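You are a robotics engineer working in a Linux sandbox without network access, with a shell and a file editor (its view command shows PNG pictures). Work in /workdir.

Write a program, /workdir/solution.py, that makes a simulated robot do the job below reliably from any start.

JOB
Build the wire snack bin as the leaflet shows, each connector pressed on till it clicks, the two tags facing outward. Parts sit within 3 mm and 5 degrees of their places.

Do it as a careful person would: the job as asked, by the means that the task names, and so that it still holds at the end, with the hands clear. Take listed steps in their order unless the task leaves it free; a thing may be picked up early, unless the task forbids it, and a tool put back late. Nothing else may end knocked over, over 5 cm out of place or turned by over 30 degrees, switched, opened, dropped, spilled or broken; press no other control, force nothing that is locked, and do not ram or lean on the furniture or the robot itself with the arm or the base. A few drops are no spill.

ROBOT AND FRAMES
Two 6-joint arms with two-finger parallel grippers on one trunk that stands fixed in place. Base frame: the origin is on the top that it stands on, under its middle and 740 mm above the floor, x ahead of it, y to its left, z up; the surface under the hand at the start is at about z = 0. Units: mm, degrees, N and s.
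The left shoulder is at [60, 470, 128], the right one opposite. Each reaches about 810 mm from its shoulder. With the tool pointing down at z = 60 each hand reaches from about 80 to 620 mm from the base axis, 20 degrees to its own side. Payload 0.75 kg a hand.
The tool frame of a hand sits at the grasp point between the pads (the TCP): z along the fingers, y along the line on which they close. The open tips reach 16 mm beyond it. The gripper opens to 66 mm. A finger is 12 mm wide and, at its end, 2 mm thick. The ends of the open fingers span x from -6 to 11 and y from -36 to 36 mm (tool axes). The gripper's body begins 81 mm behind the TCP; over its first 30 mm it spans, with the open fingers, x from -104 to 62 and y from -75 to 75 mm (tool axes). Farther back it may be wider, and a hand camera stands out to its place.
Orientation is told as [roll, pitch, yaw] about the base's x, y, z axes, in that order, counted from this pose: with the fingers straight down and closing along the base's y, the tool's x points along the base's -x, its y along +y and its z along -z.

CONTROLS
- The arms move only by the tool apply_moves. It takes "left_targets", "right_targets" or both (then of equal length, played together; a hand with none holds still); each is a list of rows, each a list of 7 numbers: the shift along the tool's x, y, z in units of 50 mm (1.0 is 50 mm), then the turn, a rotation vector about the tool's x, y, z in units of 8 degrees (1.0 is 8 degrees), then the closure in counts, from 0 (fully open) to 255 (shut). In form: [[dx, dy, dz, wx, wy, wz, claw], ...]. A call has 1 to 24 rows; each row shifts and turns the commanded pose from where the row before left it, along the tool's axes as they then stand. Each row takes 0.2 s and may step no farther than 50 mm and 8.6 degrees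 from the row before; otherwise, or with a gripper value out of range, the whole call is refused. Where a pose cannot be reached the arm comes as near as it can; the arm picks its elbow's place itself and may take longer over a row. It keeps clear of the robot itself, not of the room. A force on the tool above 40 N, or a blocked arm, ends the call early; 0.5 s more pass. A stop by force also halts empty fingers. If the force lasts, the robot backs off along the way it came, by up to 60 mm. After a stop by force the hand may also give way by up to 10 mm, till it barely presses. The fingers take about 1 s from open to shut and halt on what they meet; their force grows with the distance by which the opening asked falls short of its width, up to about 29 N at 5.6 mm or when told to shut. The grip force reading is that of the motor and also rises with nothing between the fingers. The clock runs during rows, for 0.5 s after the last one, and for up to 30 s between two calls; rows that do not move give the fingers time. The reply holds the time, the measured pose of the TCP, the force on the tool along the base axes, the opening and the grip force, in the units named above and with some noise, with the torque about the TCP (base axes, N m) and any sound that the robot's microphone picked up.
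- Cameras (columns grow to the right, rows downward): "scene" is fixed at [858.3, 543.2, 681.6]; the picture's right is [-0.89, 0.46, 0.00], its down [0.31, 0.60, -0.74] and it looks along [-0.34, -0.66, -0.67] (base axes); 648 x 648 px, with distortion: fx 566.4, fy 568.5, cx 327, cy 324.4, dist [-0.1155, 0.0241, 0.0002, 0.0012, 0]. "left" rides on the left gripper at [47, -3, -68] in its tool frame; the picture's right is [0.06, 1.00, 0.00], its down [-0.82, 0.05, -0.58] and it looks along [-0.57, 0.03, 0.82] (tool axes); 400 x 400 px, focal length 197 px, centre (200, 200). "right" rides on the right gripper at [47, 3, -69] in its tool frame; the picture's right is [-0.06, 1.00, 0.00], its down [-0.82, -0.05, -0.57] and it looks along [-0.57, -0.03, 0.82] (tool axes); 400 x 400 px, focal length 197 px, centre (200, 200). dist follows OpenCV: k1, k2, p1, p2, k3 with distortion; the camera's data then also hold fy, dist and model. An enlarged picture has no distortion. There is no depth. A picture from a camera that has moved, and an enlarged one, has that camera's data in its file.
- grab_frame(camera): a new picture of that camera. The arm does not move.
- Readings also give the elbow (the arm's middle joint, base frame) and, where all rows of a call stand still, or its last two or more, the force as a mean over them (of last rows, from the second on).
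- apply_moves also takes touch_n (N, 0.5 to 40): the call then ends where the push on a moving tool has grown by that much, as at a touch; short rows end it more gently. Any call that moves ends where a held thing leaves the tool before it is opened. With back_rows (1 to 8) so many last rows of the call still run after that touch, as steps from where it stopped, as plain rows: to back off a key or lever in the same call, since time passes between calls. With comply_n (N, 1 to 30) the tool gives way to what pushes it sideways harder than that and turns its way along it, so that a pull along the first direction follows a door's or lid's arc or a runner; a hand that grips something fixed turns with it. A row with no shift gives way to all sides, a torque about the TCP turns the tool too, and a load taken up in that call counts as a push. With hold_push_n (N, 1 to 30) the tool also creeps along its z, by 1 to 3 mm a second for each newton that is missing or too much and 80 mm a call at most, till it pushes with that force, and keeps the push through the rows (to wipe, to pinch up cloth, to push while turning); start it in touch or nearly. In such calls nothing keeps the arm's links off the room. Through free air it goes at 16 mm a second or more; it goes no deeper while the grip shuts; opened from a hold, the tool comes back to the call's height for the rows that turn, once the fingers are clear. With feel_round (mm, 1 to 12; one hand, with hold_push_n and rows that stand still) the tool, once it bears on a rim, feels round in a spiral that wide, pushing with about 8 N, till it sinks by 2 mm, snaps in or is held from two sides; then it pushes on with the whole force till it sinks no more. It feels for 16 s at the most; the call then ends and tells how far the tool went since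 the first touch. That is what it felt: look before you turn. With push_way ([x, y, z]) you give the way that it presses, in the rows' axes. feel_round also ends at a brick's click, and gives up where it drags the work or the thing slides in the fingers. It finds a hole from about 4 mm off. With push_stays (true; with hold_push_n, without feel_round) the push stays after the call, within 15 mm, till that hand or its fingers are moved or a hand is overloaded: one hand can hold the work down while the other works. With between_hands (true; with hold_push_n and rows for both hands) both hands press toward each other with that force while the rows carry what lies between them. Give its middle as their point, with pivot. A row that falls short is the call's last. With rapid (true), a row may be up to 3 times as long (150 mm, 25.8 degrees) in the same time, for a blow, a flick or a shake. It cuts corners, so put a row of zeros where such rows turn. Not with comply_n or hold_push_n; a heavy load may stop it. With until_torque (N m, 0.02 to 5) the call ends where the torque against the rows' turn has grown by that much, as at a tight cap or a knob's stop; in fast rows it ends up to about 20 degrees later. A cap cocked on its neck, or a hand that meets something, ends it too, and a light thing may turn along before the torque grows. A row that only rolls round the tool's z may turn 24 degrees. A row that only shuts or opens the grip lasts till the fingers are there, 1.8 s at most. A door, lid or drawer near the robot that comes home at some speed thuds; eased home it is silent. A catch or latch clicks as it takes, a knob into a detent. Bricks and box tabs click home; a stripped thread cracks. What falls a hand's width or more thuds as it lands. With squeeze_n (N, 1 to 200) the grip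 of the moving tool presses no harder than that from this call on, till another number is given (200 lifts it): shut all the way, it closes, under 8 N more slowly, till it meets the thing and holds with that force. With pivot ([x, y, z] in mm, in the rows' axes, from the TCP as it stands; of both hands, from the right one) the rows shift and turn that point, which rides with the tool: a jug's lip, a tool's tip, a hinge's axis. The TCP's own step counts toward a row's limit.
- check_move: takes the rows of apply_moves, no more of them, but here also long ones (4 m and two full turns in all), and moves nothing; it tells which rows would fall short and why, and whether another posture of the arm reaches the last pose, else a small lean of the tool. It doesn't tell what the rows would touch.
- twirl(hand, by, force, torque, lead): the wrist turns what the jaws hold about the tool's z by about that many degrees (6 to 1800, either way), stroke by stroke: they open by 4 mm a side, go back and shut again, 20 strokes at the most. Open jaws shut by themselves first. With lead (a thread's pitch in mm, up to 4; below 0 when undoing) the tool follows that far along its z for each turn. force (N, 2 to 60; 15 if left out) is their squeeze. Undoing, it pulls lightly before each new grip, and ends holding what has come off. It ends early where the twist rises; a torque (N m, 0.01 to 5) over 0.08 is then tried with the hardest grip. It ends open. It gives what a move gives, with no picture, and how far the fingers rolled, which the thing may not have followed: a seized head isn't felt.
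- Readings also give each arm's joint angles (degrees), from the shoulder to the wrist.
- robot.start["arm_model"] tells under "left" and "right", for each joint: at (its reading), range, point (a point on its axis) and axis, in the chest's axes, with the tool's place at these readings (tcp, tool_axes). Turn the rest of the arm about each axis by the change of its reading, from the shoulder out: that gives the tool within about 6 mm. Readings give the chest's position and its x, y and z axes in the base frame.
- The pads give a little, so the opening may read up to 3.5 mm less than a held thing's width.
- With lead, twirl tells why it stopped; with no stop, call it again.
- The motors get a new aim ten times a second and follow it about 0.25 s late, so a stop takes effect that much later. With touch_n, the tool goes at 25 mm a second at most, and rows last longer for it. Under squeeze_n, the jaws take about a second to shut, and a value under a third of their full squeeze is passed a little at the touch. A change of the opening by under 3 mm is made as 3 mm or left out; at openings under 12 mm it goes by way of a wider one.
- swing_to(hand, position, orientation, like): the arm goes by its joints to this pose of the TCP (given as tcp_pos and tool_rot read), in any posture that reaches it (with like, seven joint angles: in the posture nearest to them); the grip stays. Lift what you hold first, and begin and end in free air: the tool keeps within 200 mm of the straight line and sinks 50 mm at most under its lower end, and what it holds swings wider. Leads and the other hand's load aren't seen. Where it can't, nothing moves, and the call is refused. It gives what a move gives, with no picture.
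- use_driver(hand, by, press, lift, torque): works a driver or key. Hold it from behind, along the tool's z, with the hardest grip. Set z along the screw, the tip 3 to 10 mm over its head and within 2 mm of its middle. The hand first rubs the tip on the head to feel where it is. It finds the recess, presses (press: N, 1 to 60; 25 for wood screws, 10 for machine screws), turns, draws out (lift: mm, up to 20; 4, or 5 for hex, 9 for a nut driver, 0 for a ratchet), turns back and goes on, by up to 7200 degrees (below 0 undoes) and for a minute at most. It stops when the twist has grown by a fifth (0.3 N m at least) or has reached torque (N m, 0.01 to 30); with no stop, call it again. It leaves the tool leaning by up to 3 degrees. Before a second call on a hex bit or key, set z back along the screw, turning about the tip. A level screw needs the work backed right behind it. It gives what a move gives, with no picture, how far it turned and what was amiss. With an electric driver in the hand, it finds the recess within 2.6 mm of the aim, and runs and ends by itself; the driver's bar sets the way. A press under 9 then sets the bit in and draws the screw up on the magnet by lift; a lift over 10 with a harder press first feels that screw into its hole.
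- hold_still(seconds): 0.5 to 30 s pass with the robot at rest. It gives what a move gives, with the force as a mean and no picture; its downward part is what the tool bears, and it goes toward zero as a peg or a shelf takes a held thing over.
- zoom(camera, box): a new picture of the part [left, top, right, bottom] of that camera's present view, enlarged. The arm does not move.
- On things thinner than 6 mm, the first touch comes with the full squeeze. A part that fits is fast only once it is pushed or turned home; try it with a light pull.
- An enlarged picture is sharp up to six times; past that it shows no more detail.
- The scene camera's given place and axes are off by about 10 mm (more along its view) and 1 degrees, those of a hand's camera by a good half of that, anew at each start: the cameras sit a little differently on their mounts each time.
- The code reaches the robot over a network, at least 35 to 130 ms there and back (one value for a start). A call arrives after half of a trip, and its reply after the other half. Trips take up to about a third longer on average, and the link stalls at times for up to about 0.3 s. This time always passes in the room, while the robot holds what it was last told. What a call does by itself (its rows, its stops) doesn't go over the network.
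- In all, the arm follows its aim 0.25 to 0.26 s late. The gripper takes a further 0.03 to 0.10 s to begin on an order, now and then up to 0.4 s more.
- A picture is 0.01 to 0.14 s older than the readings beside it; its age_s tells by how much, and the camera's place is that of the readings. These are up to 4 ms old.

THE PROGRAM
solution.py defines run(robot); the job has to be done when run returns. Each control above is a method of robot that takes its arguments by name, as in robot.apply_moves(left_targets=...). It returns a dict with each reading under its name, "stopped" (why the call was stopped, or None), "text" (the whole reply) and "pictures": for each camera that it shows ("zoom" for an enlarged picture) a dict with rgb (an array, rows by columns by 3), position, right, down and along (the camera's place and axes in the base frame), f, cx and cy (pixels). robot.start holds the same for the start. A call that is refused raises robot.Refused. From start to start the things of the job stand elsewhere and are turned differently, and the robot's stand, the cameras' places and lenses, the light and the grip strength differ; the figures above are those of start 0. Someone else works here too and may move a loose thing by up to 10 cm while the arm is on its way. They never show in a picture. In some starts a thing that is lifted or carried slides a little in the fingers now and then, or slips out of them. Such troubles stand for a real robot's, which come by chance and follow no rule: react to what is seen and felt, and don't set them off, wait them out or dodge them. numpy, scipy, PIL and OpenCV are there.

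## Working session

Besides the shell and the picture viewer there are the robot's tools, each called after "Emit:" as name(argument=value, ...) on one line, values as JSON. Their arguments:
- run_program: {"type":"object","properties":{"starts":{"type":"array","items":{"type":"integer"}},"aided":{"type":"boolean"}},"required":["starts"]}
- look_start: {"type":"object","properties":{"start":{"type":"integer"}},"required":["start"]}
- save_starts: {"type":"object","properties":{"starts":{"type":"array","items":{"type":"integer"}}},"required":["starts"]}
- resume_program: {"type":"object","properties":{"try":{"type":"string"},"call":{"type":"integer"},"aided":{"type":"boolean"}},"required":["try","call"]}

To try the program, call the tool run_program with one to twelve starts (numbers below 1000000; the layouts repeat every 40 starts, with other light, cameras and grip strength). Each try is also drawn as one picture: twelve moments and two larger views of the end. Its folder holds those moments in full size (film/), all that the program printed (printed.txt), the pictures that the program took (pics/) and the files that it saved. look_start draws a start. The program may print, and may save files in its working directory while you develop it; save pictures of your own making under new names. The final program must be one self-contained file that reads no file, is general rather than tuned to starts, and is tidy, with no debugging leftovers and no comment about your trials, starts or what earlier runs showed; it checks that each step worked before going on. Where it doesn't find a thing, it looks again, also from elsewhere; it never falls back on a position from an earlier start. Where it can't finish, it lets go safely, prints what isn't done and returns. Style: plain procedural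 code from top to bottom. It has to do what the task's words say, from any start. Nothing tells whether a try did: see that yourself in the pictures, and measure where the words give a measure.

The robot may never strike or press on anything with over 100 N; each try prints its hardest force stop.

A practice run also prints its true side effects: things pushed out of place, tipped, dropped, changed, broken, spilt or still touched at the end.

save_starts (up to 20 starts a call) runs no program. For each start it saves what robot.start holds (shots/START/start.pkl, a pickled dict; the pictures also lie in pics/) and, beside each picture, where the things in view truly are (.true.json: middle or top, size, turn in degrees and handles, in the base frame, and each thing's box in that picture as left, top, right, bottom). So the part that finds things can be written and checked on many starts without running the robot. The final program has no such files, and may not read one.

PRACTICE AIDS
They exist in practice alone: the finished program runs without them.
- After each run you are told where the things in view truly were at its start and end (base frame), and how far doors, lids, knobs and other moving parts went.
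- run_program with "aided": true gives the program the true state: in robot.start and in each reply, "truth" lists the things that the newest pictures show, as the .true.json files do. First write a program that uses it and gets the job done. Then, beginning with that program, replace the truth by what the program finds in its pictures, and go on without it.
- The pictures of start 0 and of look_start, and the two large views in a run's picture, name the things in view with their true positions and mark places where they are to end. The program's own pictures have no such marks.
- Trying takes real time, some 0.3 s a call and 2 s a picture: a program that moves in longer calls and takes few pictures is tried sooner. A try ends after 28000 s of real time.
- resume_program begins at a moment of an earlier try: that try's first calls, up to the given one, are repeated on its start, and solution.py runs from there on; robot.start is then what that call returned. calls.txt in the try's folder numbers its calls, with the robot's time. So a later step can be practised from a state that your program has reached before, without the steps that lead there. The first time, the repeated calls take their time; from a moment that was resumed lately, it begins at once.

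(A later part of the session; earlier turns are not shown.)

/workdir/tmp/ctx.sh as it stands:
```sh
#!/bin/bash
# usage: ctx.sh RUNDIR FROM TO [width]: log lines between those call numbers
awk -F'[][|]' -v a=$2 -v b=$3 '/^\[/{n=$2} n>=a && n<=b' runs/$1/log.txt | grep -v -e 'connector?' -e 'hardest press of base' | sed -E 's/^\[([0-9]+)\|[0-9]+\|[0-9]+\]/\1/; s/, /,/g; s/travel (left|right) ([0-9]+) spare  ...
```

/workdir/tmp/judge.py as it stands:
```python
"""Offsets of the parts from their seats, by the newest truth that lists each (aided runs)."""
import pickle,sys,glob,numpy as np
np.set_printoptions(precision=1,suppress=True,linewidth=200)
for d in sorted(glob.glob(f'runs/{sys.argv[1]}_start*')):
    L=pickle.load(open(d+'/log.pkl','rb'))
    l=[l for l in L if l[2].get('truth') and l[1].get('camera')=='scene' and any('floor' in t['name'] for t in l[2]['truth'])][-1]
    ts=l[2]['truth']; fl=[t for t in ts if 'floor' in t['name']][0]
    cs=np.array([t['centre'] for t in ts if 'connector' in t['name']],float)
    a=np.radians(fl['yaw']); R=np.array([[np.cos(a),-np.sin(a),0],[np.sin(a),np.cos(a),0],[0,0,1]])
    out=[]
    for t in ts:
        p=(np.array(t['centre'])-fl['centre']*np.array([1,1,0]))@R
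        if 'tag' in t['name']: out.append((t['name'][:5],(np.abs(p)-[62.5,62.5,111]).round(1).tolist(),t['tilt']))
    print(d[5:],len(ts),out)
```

Emit:
run_program(starts=[60,100,101,102,103,104,105,106,107,108,109,138], aided=true)

```text
start 60: the program ran to its end; ended at 2297 s after 1687 calls; force stops 0; side effects: none; picture: runs/041_start60/film.png
truly, at the start (base frame, mm): wire bin floor middle [556.0, 57.0, 10.0], turned -114.0 degrees; wire grid middle [652.0, -240.0, 67.0], turned 82.0 degrees; wire grid middle [615.0, -235.0, 67.0], turned 82.0 degrees; wire grid middle [578.0, -230.0, 67.0], turned 82.0 degrees; wire grid middle [542.0, -225.0, 67.0], turned 82.0 degrees; wire grid middle [505.0, -219.0, 67.0], turned 82.0 degrees; wire grid middle [468.0, -214.0, 67.0], turned 82.0 degrees; wire grid middle [432.0, -209.0, 67.0], turned 82.0 degrees; sweet tag middle [427.0, 256.0, 6.0], turned -177.0 degrees; salty tag middle [592.0, 458.0, 6.0], turned 7.0 degrees; slotted connector middle [666.0, 306.0, 16.0], turned -41.0 degrees; slotted connector middle [664.0, 425.0, 16.0], turned 89.0 degrees; slotted connector middle [555.0, 320.0, 19.0], turned 140.0 degrees; slotted connector middle [555.0, 400.0, 19.0], turned 165.0 degrees; slotted connector middle [485.0, 320.0, 19.0], turned -170.0 degrees; slotted connector middle [489.0, 408.0, 19.0], turned 35.0 degrees
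truly, at the end (base frame, mm): wire bin floor middle [541.0, 96.0, 10.0], turned -115.0 degrees; wire grid middle [511.0, 179.0, 63.0], turned 155.0 degrees; wire grid middle [458.0, 66.0, 63.0], turned 155.0 degrees; wire grid middle [594.0, 209.0, 63.0], turned -116.0 degrees; wire grid middle [488.0, -17.0, 63.0], turned 66.0 degrees; wire grid middle [541.0, 96.0, 63.0], turned 155.0 degrees; wire grid middle [624.0, 126.0, 63.0], turned -115.0 degrees; wire grid middle [571.0, 13.0, 63.0], turned 155.0 degrees; sweet tag middle [511.0, 179.0, 112.0], turned -116.0 degrees; salty tag middle [458.0, 66.0, 112.0], turned -116.0 degrees; slotted connector middle [538.0, 236.0, 116.0], turned -24.0 degrees; slotted connector middle [651.0, 183.0, 116.0], turned 65.0 degrees; slotted connector middle [485.0, 123.0, 116.0], turned 155.0 degrees; slotted connector middle [598.0, 69.0, 116.0], turned 155.0 degrees; slotted connector middle [431.0, 9.0, 116.0], turned -115.0 degrees; slotted connector middle [545.0, -44.0, 116.0], turned 65.0 degrees
Setback: the grid does not go onto its seat.
Setback: the grid is not where it should be.
Setback: the grid has turned in the fingers.
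Setback: the connector is not where it should be.
Setback: the left arm was stopped: stopped in row 5 (left hand): the held thing left the tool; the commanded pose is now the measured one.
Setback: the connector is not where it should be.
Setback: the tag is not where it should be.
Setback: the tag is not where it should be.
Setback: the tag is not where it should be.
Setback: the tag is not where it should be.
solution.py:2199: UserWarning: Gimbal lock detected. Setting third angle to zero since it is not possible to uniquely determine all angles.
  step = plan(room, thing, seat)

start 100: the program ran to its end; ended at 1847 s after 1413 calls; force stops 0; side effects: none; picture: runs/041_start100/film.png
truly, at the start (base frame, mm): wire bin floor middle [556.0, 57.0, 10.0], turned -114.0 degrees; wire grid middle [652.0, -240.0, 67.0], turned 82.0 degrees; wire grid middle [615.0, -235.0, 67.0], turned 82.0 degrees; wire grid middle [578.0, -230.0, 67.0], turned 82.0 degrees; wire grid middle [542.0, -225.0, 67.0], turned 82.0 degrees; wire grid middle [505.0, -219.0, 67.0], turned 82.0 degrees; wire grid middle [468.0, -214.0, 67.0], turned 82.0 degrees; wire grid middle [432.0, -209.0, 67.0], turned 82.0 degrees; sweet tag middle [427.0, 256.0, 6.0], turned -177.0 degrees; salty tag middle [592.0, 458.0, 6.0], turned 7.0 degrees; slotted connector middle [666.0, 306.0, 16.0], turned -41.0 degrees; slotted connector middle [664.0, 425.0, 16.0], turned 89.0 degrees; slotted connector middle [555.0, 320.0, 19.0], turned 140.0 degrees; slotted connector middle [555.0, 400.0, 19.0], turned 165.0 degrees; slotted connector middle [485.0, 320.0, 19.0], turned -170.0 degrees; slotted connector middle [489.0, 408.0, 19.0], turned 35.0 degrees
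truly, at the end (base frame, mm): wire bin floor middle [542.0, 90.0, 10.0], turned -116.0 degrees; wire grid middle [513.0, 174.0, 63.0], turned 154.0 degrees; wire grid middle [458.0, 61.0, 63.0], turned 154.0 degrees; wire grid middle [597.0, 202.0, 63.0], turned -118.0 degrees; wire grid middle [487.0, -22.0, 63.0], turned 165.0 degrees; wire grid middle [542.0, 90.0, 63.0], turned 154.0 degrees; wire grid middle [626.0, 119.0, 63.0], turned -116.0 degrees; wire grid middle [570.0, 6.0, 63.0], turned -27.0 degrees; sweet tag middle [513.0, 173.0, 112.0], turned -117.0 degrees; salty tag middle [458.0, 62.0, 112.0], turned -116.0 degrees; slotted connector middle [653.0, 175.0, 116.0], turned -26.0 degrees; slotted connector middle [541.0, 230.0, 116.0], turned 64.0 degrees; slotted connector middle [486.0, 117.0, 116.0], turned 154.0 degrees; slotted connector middle [598.0, 62.0, 116.0], turned 64.0 degrees; slotted connector middle [431.0, 5.0, 116.0], turned -116.0 degrees; slotted connector middle [543.0, -50.0, 116.0], turned 64.0 degrees
Setback: the tag does not go onto its seat.
Setback: the left hand meets something.

start 101: the program ran to its end; ended at 1605 s after 1279 calls; force stops 0; side effects: none; picture: runs/041_start101/film.png
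truly, at the start (base frame, mm): wire bin floor middle [483.0, 18.0, 10.0], turned 75.0 degrees; wire grid middle [595.0, -251.0, 67.0], turned 107.0 degrees; wire grid middle [560.0, -262.0, 67.0], turned 107.0 degrees; wire grid middle [524.0, -272.0, 67.0], turned 107.0 degrees; wire grid middle [489.0, -283.0, 67.0], turned 107.0 degrees; wire grid middle [453.0, -294.0, 67.0], turned 107.0 degrees; wire grid middle [418.0, -304.0, 67.0], turned 107.0 degrees; wire grid middle [382.0, -315.0, 67.0], turned 107.0 degrees; sweet tag middle [368.0, 351.0, 36.0], turned 90.0 degrees; salty tag middle [397.0, 194.0, 6.0], turned -137.0 degrees; slotted connector middle [607.0, 283.0, 16.0], turned -129.0 degrees; slotted connector middle [571.0, 218.0, 19.0], turned 38.0 degrees; slotted connector middle [485.0, 305.0, 19.0], turned 89.0 degrees; slotted connector middle [501.0, 370.0, 19.0], turned -175.0 degrees; slotted connector middle [504.0, 219.0, 19.0], turned 121.0 degrees; slotted connector middle [426.0, 329.0, 19.0], turned -66.0 degrees
truly, at the end (base frame, mm): wire bin floor middle [486.0, 19.0, 10.0], turned 87.0 degrees; wire grid middle [428.0, 85.0, 63.0], turned 87.0 degrees; wire grid middle [420.0, -40.0, 63.0], turned 87.0 degrees; wire grid middle [494.0, 144.0, 63.0], turned 6.0 degrees; wire grid middle [479.0, -105.0, 63.0], turned -3.0 degrees; wire grid middle [486.0, 19.0, 63.0], turned 177.0 degrees; wire grid middle [552.0, 78.0, 63.0], turned 87.0 degrees; wire grid middle [545.0, -47.0, 63.0], turned 7.0 degrees; sweet tag middle [427.0, 85.0, 112.0], turned -93.0 degrees; salty tag middle [421.0, -39.0, 112.0], turned -93.0 degrees; slotted connector middle [424.0, 23.0, 116.0], turned 176.0 degrees; slotted connector middle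 [431.0, 148.0, 116.0], turned 87.0 degrees; slotted connector middle [549.0, 16.0, 116.0], turned -3.0 degrees; slotted connector middle [541.0, -109.0, 116.0], turned 87.0 degrees; slotted connector middle [556.0, 140.0, 116.0], turned 177.0 degrees; slotted connector middle [417.0, -102.0, 116.0], turned -3.0 degrees
Setback: the connector is not where it should be.

start 102: the program ran to its end; ended at 1962 s after 1406 calls; force stops 0; side effects: none; picture: runs/041_start102/film.png
truly, at the start (base frame, mm): wire bin floor middle [553.0, 27.0, 10.0], turned -93.0 degrees; wire grid middle [631.0, -220.0, 67.0], turned 103.0 degrees; wire grid middle [595.0, -229.0, 67.0], turned 103.0 degrees; wire grid middle [559.0, -237.0, 67.0], turned 103.0 degrees; wire grid middle [523.0, -246.0, 67.0], turned 103.0 degrees; wire grid middle [487.0, -255.0, 67.0], turned 103.0 degrees; wire grid middle [451.0, -263.0, 67.0], turned 103.0 degrees; wire grid middle [415.0, -272.0, 67.0], turned 103.0 degrees; sweet tag middle [475.0, 367.0, 14.0], turned -116.0 degrees; salty tag middle [475.0, 273.0, 14.0], turned -16.0 degrees; slotted connector middle [387.0, 374.0, 16.0], turned 108.0 degrees; slotted connector middle [629.0, 460.0, 16.0], turned 100.0 degrees; slotted connector middle [555.0, 320.0, 19.0], turned 140.0 degrees; slotted connector middle [565.0, 401.0, 19.0], turned 156.0 degrees; slotted connector middle [485.0, 319.0, 19.0], turned -170.0 degrees; slotted connector middle [496.0, 440.0, 19.0], turned -55.0 degrees
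truly, at the end (base frame, mm): wire bin floor middle [484.0, 41.0, 10.0], turned -97.0 degrees; wire grid middle [430.0, 111.0, 63.0], turned 83.0 degrees; wire grid middle [415.0, -14.0, 63.0], turned -7.0 degrees; wire grid middle [499.0, 165.0, 63.0], turned 173.0 degrees; wire grid middle [469.0, -83.0, 63.0], turned -7.0 degrees; wire grid middle [484.0, 41.0, 63.0], turned 173.0 degrees; wire grid middle [554.0, 96.0, 63.0], turned 4.0 degrees; wire grid middle [539.0, -29.0, 63.0], turned 6.0 degrees; sweet tag middle [430.0, 110.0, 112.0], turned -96.0 degrees; salty tag middle [415.0, -15.0, 112.0], turned -96.0 degrees; slotted connector middle [437.0, 173.0, 116.0], turned 173.0 degrees; slotted connector middle [546.0, 34.0, 116.0], turned 83.0 degrees; slotted connector middle [532.0, -90.0, 116.0], turned 83.0 degrees; slotted connector middle [422.0, 49.0, 116.0], turned 172.0 degrees; slotted connector middle [561.0, 158.0, 116.0], turned -97.0 degrees; slotted connector middle [408.0, -76.0, 116.0], turned -97.0 degrees
solution.py:2028: UserWarning: Gimbal lock detected. Setting third angle to zero since it is not possible to uniquely determine all angles.
  travel(room, giver, joints_for(giver.side, step.place @ inverse(giver.grip)))
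solution.py:2199: UserWarning: Gimbal lock detected. Setting third angle to zero since it is not possible to uniquely determine all angles.
  step = plan(room, thing, seat)

start 103: the program ran to its end; ended at 1588 s after 1244 calls; force stops 0; side effects: none; picture: runs/041_start103/film.png
truly, at the start (base frame, mm): wire bin floor middle [549.0, 94.0, 10.0], turned -164.0 degrees; wire grid middle [643.0, -178.0, 67.0], turned 111.0 degrees; wire grid middle [608.0, -192.0, 67.0], turned 111.0 degrees; wire grid middle [574.0, -205.0, 67.0], turned 111.0 degrees; wire grid middle [539.0, -219.0, 67.0], turned 111.0 degrees; wire grid middle [505.0, -232.0, 67.0], turned 111.0 degrees; wire grid middle [470.0, -245.0, 67.0], turned 111.0 degrees; wire grid middle [436.0, -259.0, 67.0], turned 111.0 degrees; sweet tag middle [425.0, 405.0, 36.0], turned 90.0 degrees; salty tag middle [361.0, 274.0, 5.0], turned 143.0 degrees; slotted connector middle [652.0, 321.0, 19.0], turned 32.0 degrees; slotted connector middle [597.0, 259.0, 16.0], turned 95.0 degrees; slotted connector middle [555.0, 320.0, 19.0], turned 140.0 degrees; slotted connector middle [555.0, 400.0, 19.0], turned 165.0 degrees; slotted connector middle [485.0, 320.0, 19.0], turned -170.0 degrees; slotted connector middle [485.0, 400.0, 19.0], turned -145.0 degrees
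truly, at the end (base frame, mm): wire bin floor middle [518.0, 112.0, 10.0], turned -165.0 degrees; wire grid middle [562.0, 189.0, 63.0], turned -165.0 degrees; wire grid middle [441.0, 156.0, 63.0], turned 105.0 degrees; wire grid middle [639.0, 145.0, 63.0], turned -165.0 degrees; wire grid middle [397.0, 79.0, 63.0], turned 117.0 degrees; wire grid middle [518.0, 112.0, 63.0], turned 105.0 degrees; wire grid middle [594.0, 68.0, 63.0], turned -62.0 degrees; wire grid middle [473.0, 35.0, 63.0], turned -165.0 degrees; sweet tag middle [561.0, 189.0, 112.0], turned -165.0 degrees; salty tag middle [440.0, 156.0, 112.0], turned -166.0 degrees; slotted connector middle [502.0, 172.0, 116.0], turned 15.0 degrees; slotted connector middle [622.0, 205.0, 116.0], turned 105.0 degrees; slotted connector middle [655.0, 84.0, 116.0], turned 105.0 degrees; slotted connector middle [381.0, 140.0, 116.0], turned 105.0 degrees; slotted connector middle [534.0, 52.0, 116.0], turned -75.0 degrees; slotted connector middle [413.0, 19.0, 116.0], turned -165.0 degrees
solution.py:2199: UserWarning: Gimbal lock detected. Setting third angle to zero since it is not possible to uniquely determine all angles.
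  step = plan(room, thing, seat)

start 104: the program ran to its end; ended at 1849 s after 1524 calls; force stops 0; side effects: none; picture: runs/041_start104/film.png
truly, at the start (base frame, mm): wire bin floor middle [476.0, 16.0, 10.0], turned 156.0 degrees; wire grid middle [590.0, -218.0, 67.0], turned 89.0 degrees; wire grid middle [554.0, -217.0, 67.0], turned 89.0 degrees; wire grid middle [517.0, -216.0, 67.0], turned 89.0 degrees; wire grid middle [480.0, -216.0, 67.0], turned 89.0 degrees; wire grid middle [443.0, -215.0, 67.0], turned 89.0 degrees; wire grid middle [406.0, -214.0, 67.0], turned 89.0 degrees; wire grid middle [369.0, -213.0, 67.0], turned 89.0 degrees; sweet tag middle [535.0, 418.0, 10.0], turned 46.0 degrees; salty tag middle [375.0, 265.0, 36.0], turned 90.0 degrees; slotted connector middle [595.0, 249.0, 19.0], turned -127.0 degrees; slotted connector middle [612.0, 342.0, 16.0], turned 17.0 degrees; slotted connector middle [493.0, 224.0, 19.0], turned -152.0 degrees; slotted connector middle [522.0, 285.0, 19.0], turned 87.0 degrees; slotted connector middle [426.0, 210.0, 16.0], turned -171.0 degrees; slotted connector middle [444.0, 391.0, 19.0], turned -153.0 degrees
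truly, at the end (base frame, mm): wire bin floor middle [437.0, 76.0, 10.0], turned 178.0 degrees; wire grid middle [501.0, 137.0, 63.0], turned 178.0 degrees; wire grid middle [376.0, 140.0, 63.0], turned 178.0 degrees; wire grid middle [562.0, 73.0, 63.0], turned 89.0 degrees; wire grid middle [373.0, 16.0, 63.0], turned -2.0 degrees; wire grid middle [312.0, 79.0, 63.0], turned -80.0 degrees; wire grid middle [437.0, 76.0, 63.0], turned 178.0 degrees; wire grid middle [498.0, 12.0, 63.0], turned -82.0 degrees; sweet tag middle [501.0, 137.0, 112.0], turned 179.0 degrees; salty tag middle [375.0, 140.0, 112.0], turned 178.0 degrees; slotted connector middle [314.0, 142.0, 116.0], turned 179.0 degrees; slotted connector middle [435.0, 14.0, 116.0], turned 89.0 degrees; slotted connector middle [564.0, 135.0, 116.0], turned -91.0 degrees; slotted connector middle [560.0, 11.0, 116.0], turned -92.0 degrees; slotted connector middle [439.0, 139.0, 116.0], turned -92.0 degrees; slotted connector middle [310.0, 17.0, 116.0], turned 89.0 degrees
Setback: the floor is not where it should be.
solution.py:2199: UserWarning: Gimbal lock detected. Setting third angle to zero since it is not possible to uniquely determine all angles.
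  step = plan(room, thing, seat)
Setback: the connector does not go onto its seat.

start 105: the program ran to its end; ended at 2113 s after 1767 calls; force stops 0; side effects: none; picture: runs/041_start105/film.png
truly, at the start (base frame, mm): wire bin floor middle [513.0, 47.0, 10.0], turned -15.0 degrees; wire grid middle [605.0, -168.0, 67.0], turned 88.0 degrees; wire grid middle [568.0, -167.0, 67.0], turned 88.0 degrees; wire grid middle [531.0, -165.0, 67.0], turned 88.0 degrees; wire grid middle [494.0, -164.0, 67.0], turned 88.0 degrees; wire grid middle [457.0, -163.0, 67.0], turned 88.0 degrees; wire grid middle [420.0, -161.0, 67.0], turned 88.0 degrees; wire grid middle [383.0, -160.0, 67.0], turned 88.0 degrees; sweet tag middle [391.0, 415.0, 21.0], turned 178.0 degrees; salty tag middle [439.0, 449.0, 14.0], turned 8.0 degrees; slotted connector middle [601.0, 388.0, 19.0], turned -98.0 degrees; slotted connector middle [572.0, 442.0, 19.0], turned 96.0 degrees; slotted connector middle [510.0, 380.0, 19.0], turned 142.0 degrees; slotted connector middle [507.0, 460.0, 19.0], turned 167.0 degrees; slotted connector middle [449.0, 347.0, 19.0], turned 14.0 degrees; slotted connector middle [435.0, 504.0, 19.0], turned 49.0 degrees
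truly, at the end (base frame, mm): wire bin floor middle [481.0, 7.0, 10.0], turned -2.0 degrees; wire grid middle [546.0, 67.0, 63.0], turned 89.0 degrees; wire grid middle [420.0, 72.0, 63.0], turned 178.0 degrees; wire grid middle [606.0, 3.0, 63.0], turned 88.0 degrees; wire grid middle [356.0, 12.0, 63.0], turned 147.0 degrees; wire grid middle [481.0, 7.0, 63.0], turned -27.0 degrees; wire grid middle [541.0, -57.0, 63.0], turned 88.0 degrees; wire grid middle [416.0, -53.0, 63.0], turned -2.0 degrees; sweet tag middle [545.0, 67.0, 112.0], turned 178.0 degrees; salty tag middle [412.0, 127.0, 5.0], turned 95.0 degrees; slotted connector middle [483.0, 70.0, 116.0], turned -92.0 degrees; slotted connector middle [358.0, 74.0, 116.0], turned 88.0 degrees; slotted connector middle [603.0, -60.0, 116.0], turned -2.0 degrees; slotted connector middle [478.0, -55.0, 116.0], turned -92.0 degrees; slotted connector middle [353.0, -51.0, 116.0], turned 178.0 degrees; slotted connector middle [608.0, 65.0, 116.0], turned -92.0 degrees
solution.py:2199: UserWarning: Gimbal lock detected. Setting third angle to zero since it is not possible to uniquely determine all angles.
  step = plan(room, thing, seat)
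Setback: the connector does not get to its seat.
Setback: the left arm was stopped: stopped in row 8 (left hand): the held thing left the tool; the commanded pose is now the measured one.
Setback: the left arm was stopped: stopped in row 21 (left hand): the held thing left the tool; the commanded pose is now the measured one.
Setback: no grasp brings the tag to its place.
Setback: no grasp brings the tag to its place.
Setback: no grasp brings the tag to its place.
Setback: no grasp brings the tag to its place.
Setback: no grasp brings the tag to its place.
Setback: the fingers do not have the tag as they should.
Setback: no grasp brings the tag to its place.
Setback: no grasp brings the tag to its place.
Setback: no grasp brings the tag to its place.
Setback: no grasp brings the tag to its place.
Setback: no grasp brings the tag to its place.
Setback: no grasp brings the tag to its place.

start 106: the program ran to its end; ended at 1637 s after 1265 calls; force stops 0; side effects: none; picture: runs/041_start106/film.png
truly, at the start (base frame, mm): wire bin floor middle [483.0, 14.0, 10.0], turned 176.0 degrees; wire grid middle [606.0, -304.0, 67.0], turned 87.0 degrees; wire grid middle [569.0, -303.0, 67.0], turned 87.0 degrees; wire grid middle [532.0, -301.0, 67.0], turned 87.0 degrees; wire grid middle [495.0, -299.0, 67.0], turned 87.0 degrees; wire grid middle [458.0, -297.0, 67.0], turned 87.0 degrees; wire grid middle [421.0, -296.0, 67.0], turned 87.0 degrees; wire grid middle [384.0, -294.0, 67.0], turned 87.0 degrees; sweet tag middle [427.0, 321.0, 14.0], turned -35.0 degrees; salty tag middle [375.0, 265.0, 36.0], turned 90.0 degrees; slotted connector middle [575.0, 270.0, 19.0], turned 90.0 degrees; slotted connector middle [604.0, 322.0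, 19.0], turned 93.0 degrees; slotted connector middle [505.0, 225.0, 19.0], turned 116.0 degrees; slotted connector middle [503.0, 299.0, 19.0], turned -104.0 degrees; slotted connector middle [511.0, 374.0, 19.0], turned 62.0 degrees; slotted connector middle [437.0, 235.0, 19.0], turned -83.0 degrees
truly, at the end (base frame, mm): wire bin floor middle [452.0, -8.0, 10.0], turned 176.0 degrees; wire grid middle [510.0, -75.0, 63.0], turned 86.0 degrees; wire grid middle [385.0, -66.0, 63.0], turned -4.0 degrees; wire grid middle [576.0, -17.0, 63.0], turned -4.0 degrees; wire grid middle [327.0, 1.0, 63.0], turned 86.0 degrees; wire grid middle [452.0, -8.0, 63.0], turned 176.0 degrees; wire grid middle [519.0, 50.0, 63.0], turned 176.0 degrees; wire grid middle [394.0, 59.0, 63.0], turned 86.0 degrees; sweet tag middle [386.0, -66.0, 112.0], turned -4.0 degrees; salty tag middle [510.0, -74.0, 112.0], turned -4.0 degrees; slotted connector middle [581.0, 45.0, 116.0], turned -4.0 degrees; slotted connector middle [332.0, 64.0, 116.0], turned 86.0 degrees; slotted connector middle [322.0, -61.0, 116.0], turned 176.0 degrees; slotted connector middle [572.0, -79.0, 116.0], turned -94.0 degrees; slotted connector middle [447.0, -70.0, 116.0], turned 85.0 degrees; slotted connector middle [456.0, 54.0, 116.0], turned -4.0 degrees
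Setback: the connector is not where it should be.
solution.py:2199: UserWarning: Gimbal lock detected. Setting third angle to zero since it is not possible to uniquely determine all angles.
  step = plan(room, thing, seat)

start 107: the program ran to its end; ended at 1689 s after 1303 calls; force stops 0; side effects: none; picture: runs/041_start107/film.png
truly, at the start (base frame, mm): wire bin floor middle [543.0, 48.0, 10.0], turned -172.0 degrees; wire grid middle [653.0, -212.0, 67.0], turned 91.0 degrees; wire grid middle [616.0, -213.0, 67.0], turned 91.0 degrees; wire grid middle [579.0, -213.0, 67.0], turned 91.0 degrees; wire grid middle [542.0, -214.0, 67.0], turned 91.0 degrees; wire grid middle [505.0, -214.0, 67.0], turned 91.0 degrees; wire grid middle [468.0, -215.0, 67.0], turned 91.0 degrees; wire grid middle [431.0, -216.0, 67.0], turned 91.0 degrees; sweet tag middle [425.0, 405.0, 36.0], turned 90.0 degrees; salty tag middle [452.0, 309.0, 14.0], turned 90.0 degrees; slotted connector middle [631.0, 372.0, 19.0], turned -2.0 degrees; slotted connector middle [630.0, 449.0, 19.0], turned -162.0 degrees; slotted connector middle [563.0, 301.0, 19.0], turned 17.0 degrees; slotted connector middle [581.0, 383.0, 19.0], turned 180.0 degrees; slotted connector middle [498.0, 279.0, 19.0], turned -90.0 degrees; slotted connector middle [479.0, 459.0, 16.0], turned 147.0 degrees
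truly, at the end (base frame, mm): wire bin floor middle [514.0, 64.0, 10.0], turned -160.0 degrees; wire grid middle [551.0, 144.0, 63.0], turned 110.0 degrees; wire grid middle [434.0, 102.0, 63.0], turned -160.0 degrees; wire grid middle [632.0, 107.0, 63.0], turned 110.0 degrees; wire grid middle [396.0, 22.0, 63.0], turned -59.0 degrees; wire grid middle [514.0, 64.0, 63.0], turned -59.0 degrees; wire grid middle [593.0, 27.0, 63.0], turned -58.0 degrees; wire grid middle [476.0, -15.0, 63.0], turned -71.0 degrees; sweet tag middle [552.0, 145.0, 112.0], turned -160.0 degrees; salty tag middle [435.0, 102.0, 112.0], turned -160.0 degrees; slotted connector middle [375.0, 81.0, 116.0], turned 20.0 degrees; slotted connector middle [610.0, 165.0, 116.0], turned 110.0 degrees; slotted connector middle [653.0, 48.0, 116.0], turned -70.0 degrees; slotted connector middle [535.0, 6.0, 116.0], turned -160.0 degrees; slotted connector middle [417.0, -36.0, 116.0], turned 110.0 degrees; slotted connector middle [493.0, 123.0, 116.0], turned -160.0 degrees
solution.py:2199: UserWarning: Gimbal lock detected. Setting third angle to zero since it is not possible to uniquely determine all angles.
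  step = plan(room, thing, seat)

start 108: the program ran to its end; ended at 1957 s after 1565 calls; force stops 0; side effects: none; picture: runs/041_start108/film.png
truly, at the start (base frame, mm): wire bin floor middle [478.0, -41.0, 10.0], turned -46.0 degrees; wire grid middle [577.0, -308.0, 67.0], turned 91.0 degrees; wire grid middle [540.0, -309.0, 67.0], turned 91.0 degrees; wire grid middle [503.0, -310.0, 67.0], turned 91.0 degrees; wire grid middle [466.0, -311.0, 67.0], turned 91.0 degrees; wire grid middle [429.0, -311.0, 67.0], turned 91.0 degrees; wire grid middle [392.0, -312.0, 67.0], turned 91.0 degrees; wire grid middle [355.0, -313.0, 67.0], turned 91.0 degrees; sweet tag middle [365.0, 310.0, 20.0], turned 180.0 degrees; salty tag middle [421.0, 385.0, 14.0], turned -71.0 degrees; slotted connector middle [597.0, 225.0, 19.0], turned -147.0 degrees; slotted connector middle [599.0, 306.0, 19.0], turned -76.0 degrees; slotted connector middle [527.0, 282.0, 19.0], turned -12.0 degrees; slotted connector middle [534.0, 221.0, 19.0], turned -20.0 degrees; slotted connector middle [400.0, 240.0, 19.0], turned -20.0 degrees; slotted connector middle [466.0, 368.0, 19.0], turned -132.0 degrees
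truly, at the end (base frame, mm): wire bin floor middle [418.0, -30.0, 10.0], turned -76.0 degrees; wire grid middle [343.0, 16.0, 63.0], turned 103.0 degrees; wire grid middle [372.0, -105.0, 63.0], turned 103.0 degrees; wire grid middle [389.0, 91.0, 63.0], turned 24.0 degrees; wire grid middle [448.0, -152.0, 63.0], turned 14.0 degrees; wire grid middle [418.0, -30.0, 63.0], turned 13.0 degrees; wire grid middle [465.0, 45.0, 63.0], turned 104.0 degrees; wire grid middle [494.0, -76.0, 63.0], turned -158.0 degrees; sweet tag middle [343.0, 16.0, 112.0], turned -76.0 degrees; salty tag middle [372.0, -104.0, 112.0], turned -76.0 degrees; slotted connector middle [450.0, 106.0, 116.0], turned -166.0 degrees; slotted connector middle [387.0, -166.0, 116.0], turned -76.0 degrees; slotted connector middle [358.0, -45.0, 116.0], turned -76.0 degrees; slotted connector middle [479.0, -16.0, 116.0], turned 104.0 degrees; slotted connector middle [328.0, 77.0, 116.0], turned -76.0 degrees; slotted connector middle [508.0, -137.0, 116.0], turned -167.0 degrees
solution.py:2199: UserWarning: Gimbal lock detected. Setting third angle to zero since it is not possible to uniquely determine all angles.
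  step = plan(room, thing, seat)
Setback: the floor is not where it should be.
Setback: the floor is not where it should be.

start 109: the program ran to its end; ended at 1751 s after 1364 calls; force stops 0; side effects: none; picture: runs/041_start109/film.png
truly, at the start (base frame, mm): wire bin floor middle [513.0, 43.0, 10.0], turned -123.0 degrees; wire grid middle [640.0, -239.0, 67.0], turned 91.0 degrees; wire grid middle [603.0, -239.0, 67.0], turned 91.0 degrees; wire grid middle [566.0, -239.0, 67.0], turned 91.0 degrees; wire grid middle [529.0, -240.0, 67.0], turned 91.0 degrees; wire grid middle [492.0, -240.0, 67.0], turned 91.0 degrees; wire grid middle [455.0, -241.0, 67.0], turned 91.0 degrees; wire grid middle [418.0, -241.0, 67.0], turned 91.0 degrees; sweet tag middle [567.0, 336.0, 14.0], turned -85.0 degrees; salty tag middle [425.0, 315.0, 36.0], turned 90.0 degrees; slotted connector middle [485.0, 460.0, 16.0], turned 90.0 degrees; slotted connector middle [662.0, 377.0, 16.0], turned 105.0 degrees; slotted connector middle [556.0, 263.0, 17.0], turned 78.0 degrees; slotted connector middle [555.0, 400.0, 19.0], turned 165.0 degrees; slotted connector middle [485.0, 320.0, 19.0], turned -170.0 degrees; slotted connector middle [485.0, 400.0, 19.0], turned -145.0 degrees
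truly, at the end (base frame, mm): wire bin floor middle [491.0, 58.0, 10.0], turned -98.0 degrees; wire grid middle [438.0, 129.0, 63.0], turned -8.0 degrees; wire grid middle [420.0, 5.0, 63.0], turned -8.0 degrees; wire grid middle [509.0, 182.0, 63.0], turned 172.0 degrees; wire grid middle [473.0, -66.0, 63.0], turned 3.0 degrees; wire grid middle [491.0, 58.0, 63.0], turned 3.0 degrees; wire grid middle [562.0, 111.0, 63.0], turned 82.0 degrees; wire grid middle [544.0, -12.0, 63.0], turned 173.0 degrees; sweet tag middle [438.0, 129.0, 112.0], turned -98.0 degrees; salty tag middle [420.0, 6.0, 112.0], turned -99.0 degrees; slotted connector middle [429.0, 67.0, 116.0], turned -8.0 degrees; slotted connector middle [571.0, 173.0, 116.0], turned 82.0 degrees; slotted connector middle [447.0, 191.0, 116.0], turned 82.0 degrees; slotted connector middle [553.0, 49.0, 116.0], turned 172.0 degrees; slotted connector middle [411.0, -56.0, 116.0], turned 172.0 degrees; slotted connector middle [535.0, -74.0, 116.0], turned 82.0 degrees
solution.py:2199: UserWarning: Gimbal lock detected. Setting third angle to zero since it is not possible to uniquely determine all angles.
  step = plan(room, thing, seat)

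start 138: the program ran to its end; ended at 1635 s after 1262 calls; force stops 0; side effects: none; picture: runs/041_start138/film.png
truly, at the start (base frame, mm): wire bin floor middle [515.0, -6.0, 10.0], turned -113.0 degrees; wire grid middle [598.0, -281.0, 67.0], turned 87.0 degrees; wire grid middle [561.0, -279.0, 67.0], turned 87.0 degrees; wire grid middle [524.0, -277.0, 67.0], turned 87.0 degrees; wire grid middle [487.0, -274.0, 67.0], turned 87.0 degrees; wire grid middle [450.0, -272.0, 67.0], turned 87.0 degrees; wire grid middle [413.0, -270.0, 67.0], turned 87.0 degrees; wire grid middle [376.0, -268.0, 67.0], turned 87.0 degrees; sweet tag middle [375.0, 355.0, 36.0], turned 90.0 degrees; salty tag middle [375.0, 265.0, 36.0], turned 90.0 degrees; slotted connector middle [581.0, 234.0, 19.0], turned -106.0 degrees; slotted connector middle [575.0, 350.0, 19.0], turned 115.0 degrees; slotted connector middle [505.0, 270.0, 19.0], turned 140.0 degrees; slotted connector middle [505.0, 350.0, 19.0], turned 165.0 degrees; slotted connector middle [435.0, 270.0, 19.0], turned -170.0 degrees; slotted connector middle [435.0, 350.0, 19.0], turned -145.0 degrees
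truly, at the end (base frame, mm): wire bin floor middle [487.0, -26.0, 10.0], turned -88.0 degrees; wire grid middle [423.0, 35.0, 63.0], turned 2.0 degrees; wire grid middle [426.0, -91.0, 63.0], turned 91.0 degrees; wire grid middle [484.0, 99.0, 63.0], turned 13.0 degrees; wire grid middle [490.0, -151.0, 63.0], turned 1.0 degrees; wire grid middle [487.0, -26.0, 63.0], turned 91.0 degrees; wire grid middle [548.0, 38.0, 63.0], turned 92.0 degrees; wire grid middle [551.0, -87.0, 63.0], turned 92.0 degrees; sweet tag middle [422.0, 35.0, 112.0], turned -88.0 degrees; salty tag middle [426.0, -90.0, 112.0], turned -89.0 degrees; slotted connector middle [421.0, 97.0, 116.0], turned -89.0 degrees; slotted connector middle [549.0, -25.0, 116.0], turned 2.0 degrees; slotted connector middle [424.0, -28.0, 116.0], turned -178.0 degrees; slotted connector middle [546.0, 100.0, 116.0], turned 92.0 degrees; slotted connector middle [428.0, -153.0, 116.0], turned 91.0 degrees; slotted connector middle [553.0, -149.0, 116.0], turned 91.0 degrees
```

```bash
cd /workdir; grep -n "SETBACK" runs/041_start105/log.txt | cut -c1-140; python3 tmp/judge.py 041 | cut -c1-140
```

```text
529:[966|2157|111] SETBACK the connector does not get to its seat 
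637:[1162|2548|125] SETBACK the left arm was stopped: stopped in row 8 (left hand): the held thing left the tool; the commanded pose is now 
846:[1528|3132|159] SETBACK the left arm was stopped: stopped in row 21 (left hand): the held thing left the tool; the commanded pose is now
858:[1539|3154|161] SETBACK no grasp brings the tag to its place 
868:[1548|3167|163] SETBACK no grasp brings the tag to its place 
915:[1633|3341|180] SETBACK no grasp brings the tag to its place 
927:[1644|3361|183] SETBACK no grasp brings the tag to its place 
939:[1655|3380|186] SETBACK no grasp brings the tag to its place 
957:[1685|3427|190] SETBACK the fingers do not have the tag as they should 
974:[1710|3461|194] SETBACK no grasp brings the tag to its place 
986:[1721|3479|197] SETBACK no grasp brings the tag to its place 
998:[1732|3498|200] SETBACK no grasp brings the tag to its place 
1010:[1743|3515|204] SETBACK no grasp brings the tag to its place 
1022:[1754|3531|207] SETBACK no grasp brings the tag to its place 
1034:[1765|3548|210] SETBACK no grasp brings the tag to its place 
041_start100 16 [('sweet', [-0.6, -0.1, 1.0], 0), ('salty', [-0.5, 0.7, 1.0], 0)]
041_start101 16 [('sweet', [0.3, -0.1, 1.0], 0), ('salty', [-1.2, -0.6, 1.0], 0)]
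041_start102 16 [('sweet', [-0.6, -0.5, 1.0], 0), ('salty', [1.5, -0.8, 1.0], 0)]
041_start103 16 [('sweet', [-1.0, 0.7, 1.0], 0), ('salty', [1.5, 0.2, 1.0], 0)]
041_start104 16 [('sweet', [-0.7, 0.7, 1.0], 0), ('salty', [1.7, -0.7, 1.0], 0)]
041_start105 16 [('sweet', [-0.6, -0.3, 1.0], 0), ('salty', [10.6, 55.0, -106.0], 90)]
041_start106 16 [('sweet', [-0.7, -0.0, 1.0], 0), ('salty', [-0.0, -0.7, 1.0], 0)]
041_start107 16 [('sweet', [0.9, 0.6, 1.0], 0), ('salty', [-1.3, 0.2, 1.0], 0)]
041_start108 16 [('sweet', [0.3, -0.9, 1.0], 0), ('salty', [-1.8, 0.0, 1.0], 0)]
041_start109 16 [('sweet', [0.4, -0.1, 1.0], 0), ('salty', [-1.1, 0.6, 1.0], 0)]
041_start138 16 [('sweet', [0.7, 0.3, 1.0], 0), ('salty', [-0.7, 0.7, 1.0], 0)]
041_start60 16 [('sweet', [0.0, -0.2, 1.0], 0), ('salty', [-0.2, 0.0, 1.0], 0)]
```

View /workdir/runs/041_start105/film.png

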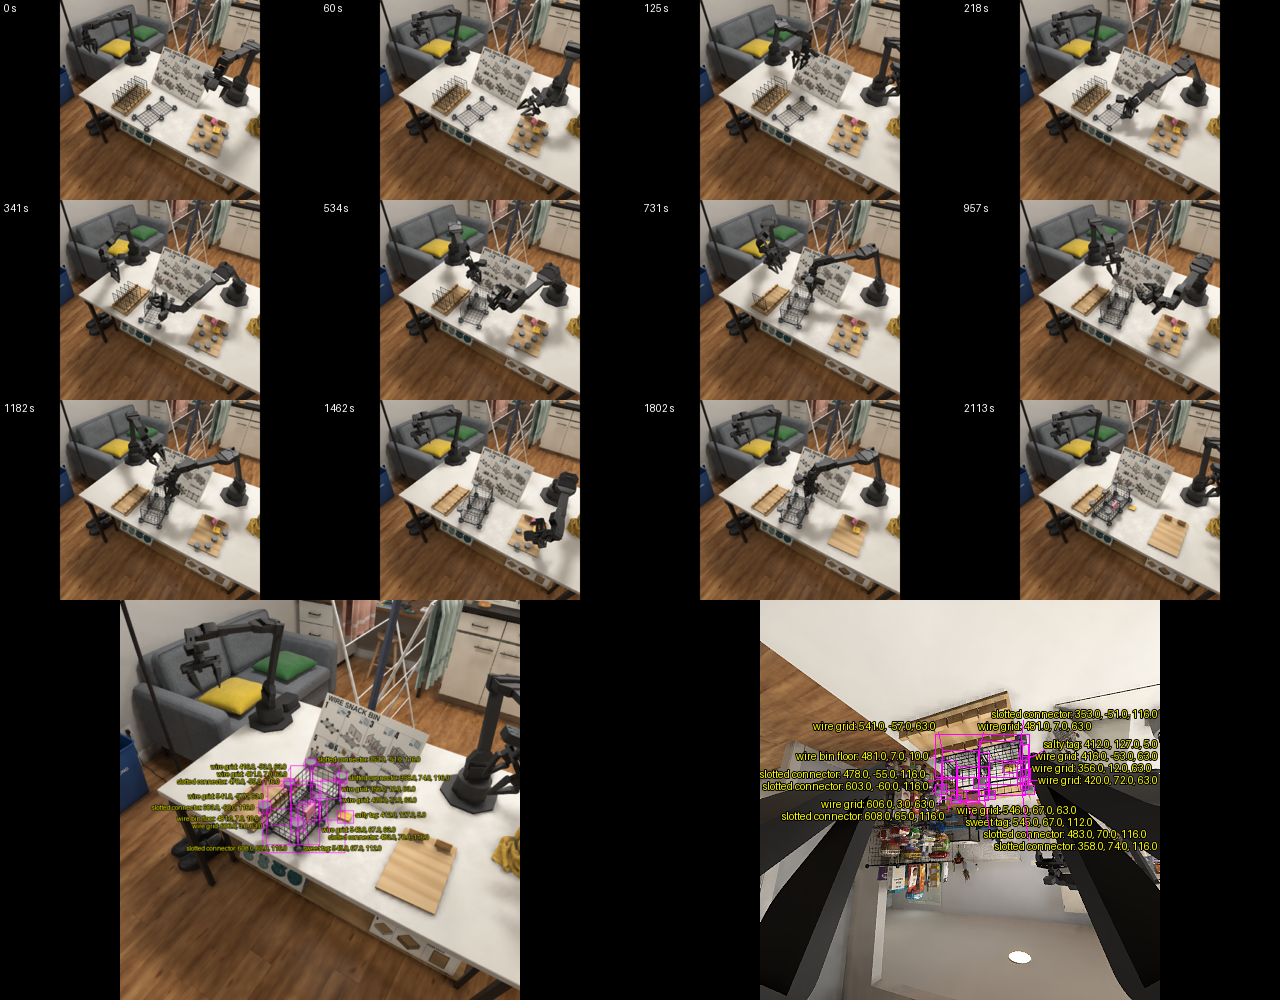

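```bash
cd /workdir && tmp/ctx.sh 041_start105 1515 1770 200 | grep -v "match\|flips\|vantage\|travel\|search\|CHECK\|seated\|tag?\|seen floor" | head -70
```

```text
1517   seen tag 173 0.61 [445.6,447.4,14.4,-88.9,0.4,7.8] ['off',[6.6,-1.6,0.4],'yaw',7.79,8.0,'tilt',88.95,90]
1517   farther tag 3 2.46
1523   shut 42.8 for 43 [0.7,0.8,1.7]
1526 plan tag cost 1.71 of 1 [['left',76,[0.0,-10.4,25.3,-180.0,45.0,-90.0]],[413.2,97.0,114.4,-0.0,-0.1,-170.6]]
1526 STEP fit tag left
1527   TEXT apply_moves ['heard: thud','stopped in row 21 (left hand): the held thing left the tool; the commanded pose is now the measured one']
1528 SETBACK the left arm was stopped: stopped in row 21 (left hand): the held thing left the tool; the commanded pose is now the measured one 
1528 FORGET tag [436.2,204.9,136.8,-9.1,-23.4,-141.5]
1539   inspected tag True [436.4,139.2,1.2,86.4,0.3,114.7] ['off',[5.4,-3.8,-3.8],'yaw',114.67,115.0,'tilt',86.37,90]
1539 plan tag cost inf of 206 [[413.6,97.2,114.2,0.1,0.1,-170.5]]
1539 SETBACK no grasp brings the tag to its place 
1548   inspected tag True [434.2,136.9,1.4,87.1,0.3,115.0] ['off',[3.2,-6.1,-3.6],'yaw',114.97,115.0,'tilt',87.13,90]
1548 plan tag cost inf of 206 [[413.6,97.2,114.2,0.1,0.1,-170.5]]
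1548 SETBACK no grasp brings the tag to its place 
1554 floor place 13.47 [6.6,39.5,-0.1,0.0,-0.0,-12.0] [485.7,5.6,0.3,0.1,0.1,177.5]
1554 STEP slide right [492.0,-21.1,127.1,-179.9,40.0,-125.5]
1564   shut 34.8 for 34.8 [-1.4,-1.5,-0.9]
1579   inspected tag True [397.6,412.9,19.4,-46.4,0.2,177.9] ['off',[6.6,-2.1,-1.6],'yaw',177.94,178.0,'tilt',46.42,46]
1579 plan tag cost 3.58 of 2 [[397.6,412.9,19.4,-46.4,0.2,177.9],['left',81,[0.0,-13.4,23.7,180.0,-60.0,90.0]],[549.4,66.7,114.5,0.1,0.1,178.0]]
1579 STEP pick tag left
1583   seen tag 138 0.74 [396.8,413.6,20.6,-45.1,0.0,177.4] ['off',[5.8,-1.4,-0.4],'yaw',177.38,178.0,'tilt',45.14,46]
1583   farther tag 3 -0.96
1590   shut 42.8 for 43 [0.5,0.5,0.7]
1593 plan tag cost 1.92 of 1 [['left',81,[-0.0,-12.5,23.5,180.0,-60.0,90.0]],[549.4,66.7,114.5,0.1,0.1,178.0]]
1593 STEP fit tag left
1598   trials 9 [[159.2,167,0.59],[158.53,167,0.56],[102.47,150,0.51]] grip change [0.1,-0.1,0.4,-1.9,-0.7,-1.5] [[0.0,0.0,0.0],[-2.7,-0.6,0.2],[-0.4,0.0,-0.2]]
1598   seen tag 167 0.59 [547.5,107.1,155.8,-2.3,-0.6,176.4] ['off',[3.5,-1.9,-0.2],'yaw',176.36,178.0,'tilt',2.39,1]
1604   trials 8 [[170.25,139,0.68],[111.36,145,0.52],[106.71,131,0.53]] grip change [0.2,0.7,-0.4,0.7,1.4,1.5] [[-0.0,-0.0,-0.0],[-1.9,-1.2,1.4],[-0.0,-0.0,0.7]]
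1604   seen tag 139 0.68 [549.4,71.7,131.1,0.9,1.2,179.4] ['off',[3.4,-3.3,-0.9],'yaw',179.39,180.0,'tilt',1.49,1]
1617   twist 0 0.4
1620   trials 8 [[161.81,120,0.67],[101.2,140,0.52],[99.84,112,0.51]] grip change [-0.2,-0.1,-0.2,0.3,-0.1,0.1] [[-0.0,-0.0,-0.0],[-1.3,-0.3,0.5],[-0.1,0.1,0.7]]
1620   seen tag 120 0.67 [548.8,64.2,113.2,0.4,-0.2,178.0] ['off',[3.8,-2.8,-0.8],'yaw',177.99,178.0,'tilt',0.43,1]
1620   lowered [0.5,0.5,2.1] 0.72
1633   inspected tag True [433.9,137.9,0.8,87.1,0.4,114.8] ['off',[2.9,-5.1,-4.2],'yaw',114.81,115.0,'tilt',87.06,90]
1633 plan tag cost inf of 254 [[424.4,69.8,113.7,-0.0,0.1,177.5]]
1633 SETBACK no grasp brings the tag to its place 
1644   inspected tag True [433.8,135.3,-0.7,88.3,1.4,115.6] ['off',[2.8,-7.7,-5.7],'yaw',115.63,115.0,'tilt',88.3,90]
1644 plan tag cost inf of 266 [[423.9,69.6,113.8,-0.2,0.0,177.5]]
1644 SETBACK no grasp brings the tag to its place 
1655   inspected tag True [434.7,137.5,1.0,87.0,0.3,114.9] ['off',[3.7,-5.5,-4.0],'yaw',114.89,115.0,'tilt',87.01,90]
1655 plan tag cost inf of 254 [[424.4,69.9,113.6,-0.1,0.1,177.5]]
1655 SETBACK no grasp brings the tag to its place 
1663 floor place 5.54 [0.0,0.0,0.0,0.0,0.0,0.0] [484.4,5.0,0.0,-0.1,0.1,177.5]
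1666   inspected tag True [434.4,140.7,3.8,86.7,8.3,121.3] ['off',[3.4,-2.3,-1.2],'yaw',121.34,115.0,'tilt',86.71,90]
1666 plan tag cost 13.98 of 254 [[434.4,140.7,9.0,86.7,8.3,121.3],['left',66,[0.0,8.0,27.4,-180.0,-30.0,-90.0]],['right',102,[0.0,-12.1,-11.3,0.0,45.0,90.0]],['left',37,[5.0,0.0,24.2,180.0,30.0,0.0]],
1666 STEP pick tag left
1670   seen tag 131 0.53 [433.5,138.5,4.0,88.4,0.4,115.1] ['off',[2.5,-4.5,-1.0],'yaw',115.06,115.0,'tilt',88.38,90]
1670   farther tag 3 1.94
1685   shut 0.0 for 43 [8.6,-5.8,-2.8]
1685 SETBACK the fingers do not have the tag as they should 
1703 FORGET tag [433.5,138.5,4.0,88.4,0.4,115.1]
1710   inspected tag True [415.3,122.9,1.9,86.6,1.1,95.5] ['off',[3.3,-4.1,-3.1],'yaw',95.55,95.0,'tilt',86.63,90]
1710 plan tag cost inf of 254 [[424.3,69.7,113.9,-0.1,0.0,177.5]]
1710 SETBACK no grasp brings the tag to its place 
1721   inspected tag True [414.5,120.2,-1.1,86.8,1.8,95.8] ['off',[2.5,-6.8,-6.1],'yaw',95.79,95.0,'tilt',86.83,90]
1721 plan tag cost inf of 254 [[424.5,69.9,113.7,-0.2,0.0,177.5]]
1721 SETBACK no grasp brings the tag to its place 
1732   inspected tag True [415.1,121.7,0.9,86.8,1.2,95.6] ['off',[3.1,-5.3,-4.1],'yaw',95.62,95.0,'tilt',86.83,90]
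1732 plan tag cost inf of 254 [[424.2,69.7,113.7,-0.1,0.0,177.5]]
1732 SETBACK no grasp brings the tag to its place 
1743   inspected tag True [415.8,125.5,2.4,86.9,7.7,96.0] ['off',[3.8,-1.5,-2.6],'yaw',95.95,95.0,'tilt',86.96,90]
1743 plan tag cost inf of 254 [[424.5,69.9,113.8,-0.1,0.1,177.5]]
1743 SETBACK no grasp brings the tag to its place 
1754   inspected tag True [415.7,121.7,1.8,86.9,0.9,95.5] ['off',[3.7,-5.3,-3.2],'yaw',95.49,95.0,'tilt',86.88,90]
1754 plan tag cost inf of 254 [[424.1,69.8,114.2,-0.1,0.0,177.5]]
1754 SETBACK no grasp brings the tag to its place 
1765   inspected tag True [415.4,123.0,1.0,86.6,0.8,95.3] ['off',[3.4,-4.0,-4.0],'yaw',95.27,95.0,'tilt',86.57,90]
1765 plan tag cost inf of 254 [[424.3,69.7,113.7,-0.1,0.0,177.5]]
1765 SETBACK no grasp brings the tag to its place 
1767 END [['tag','salty']]
```

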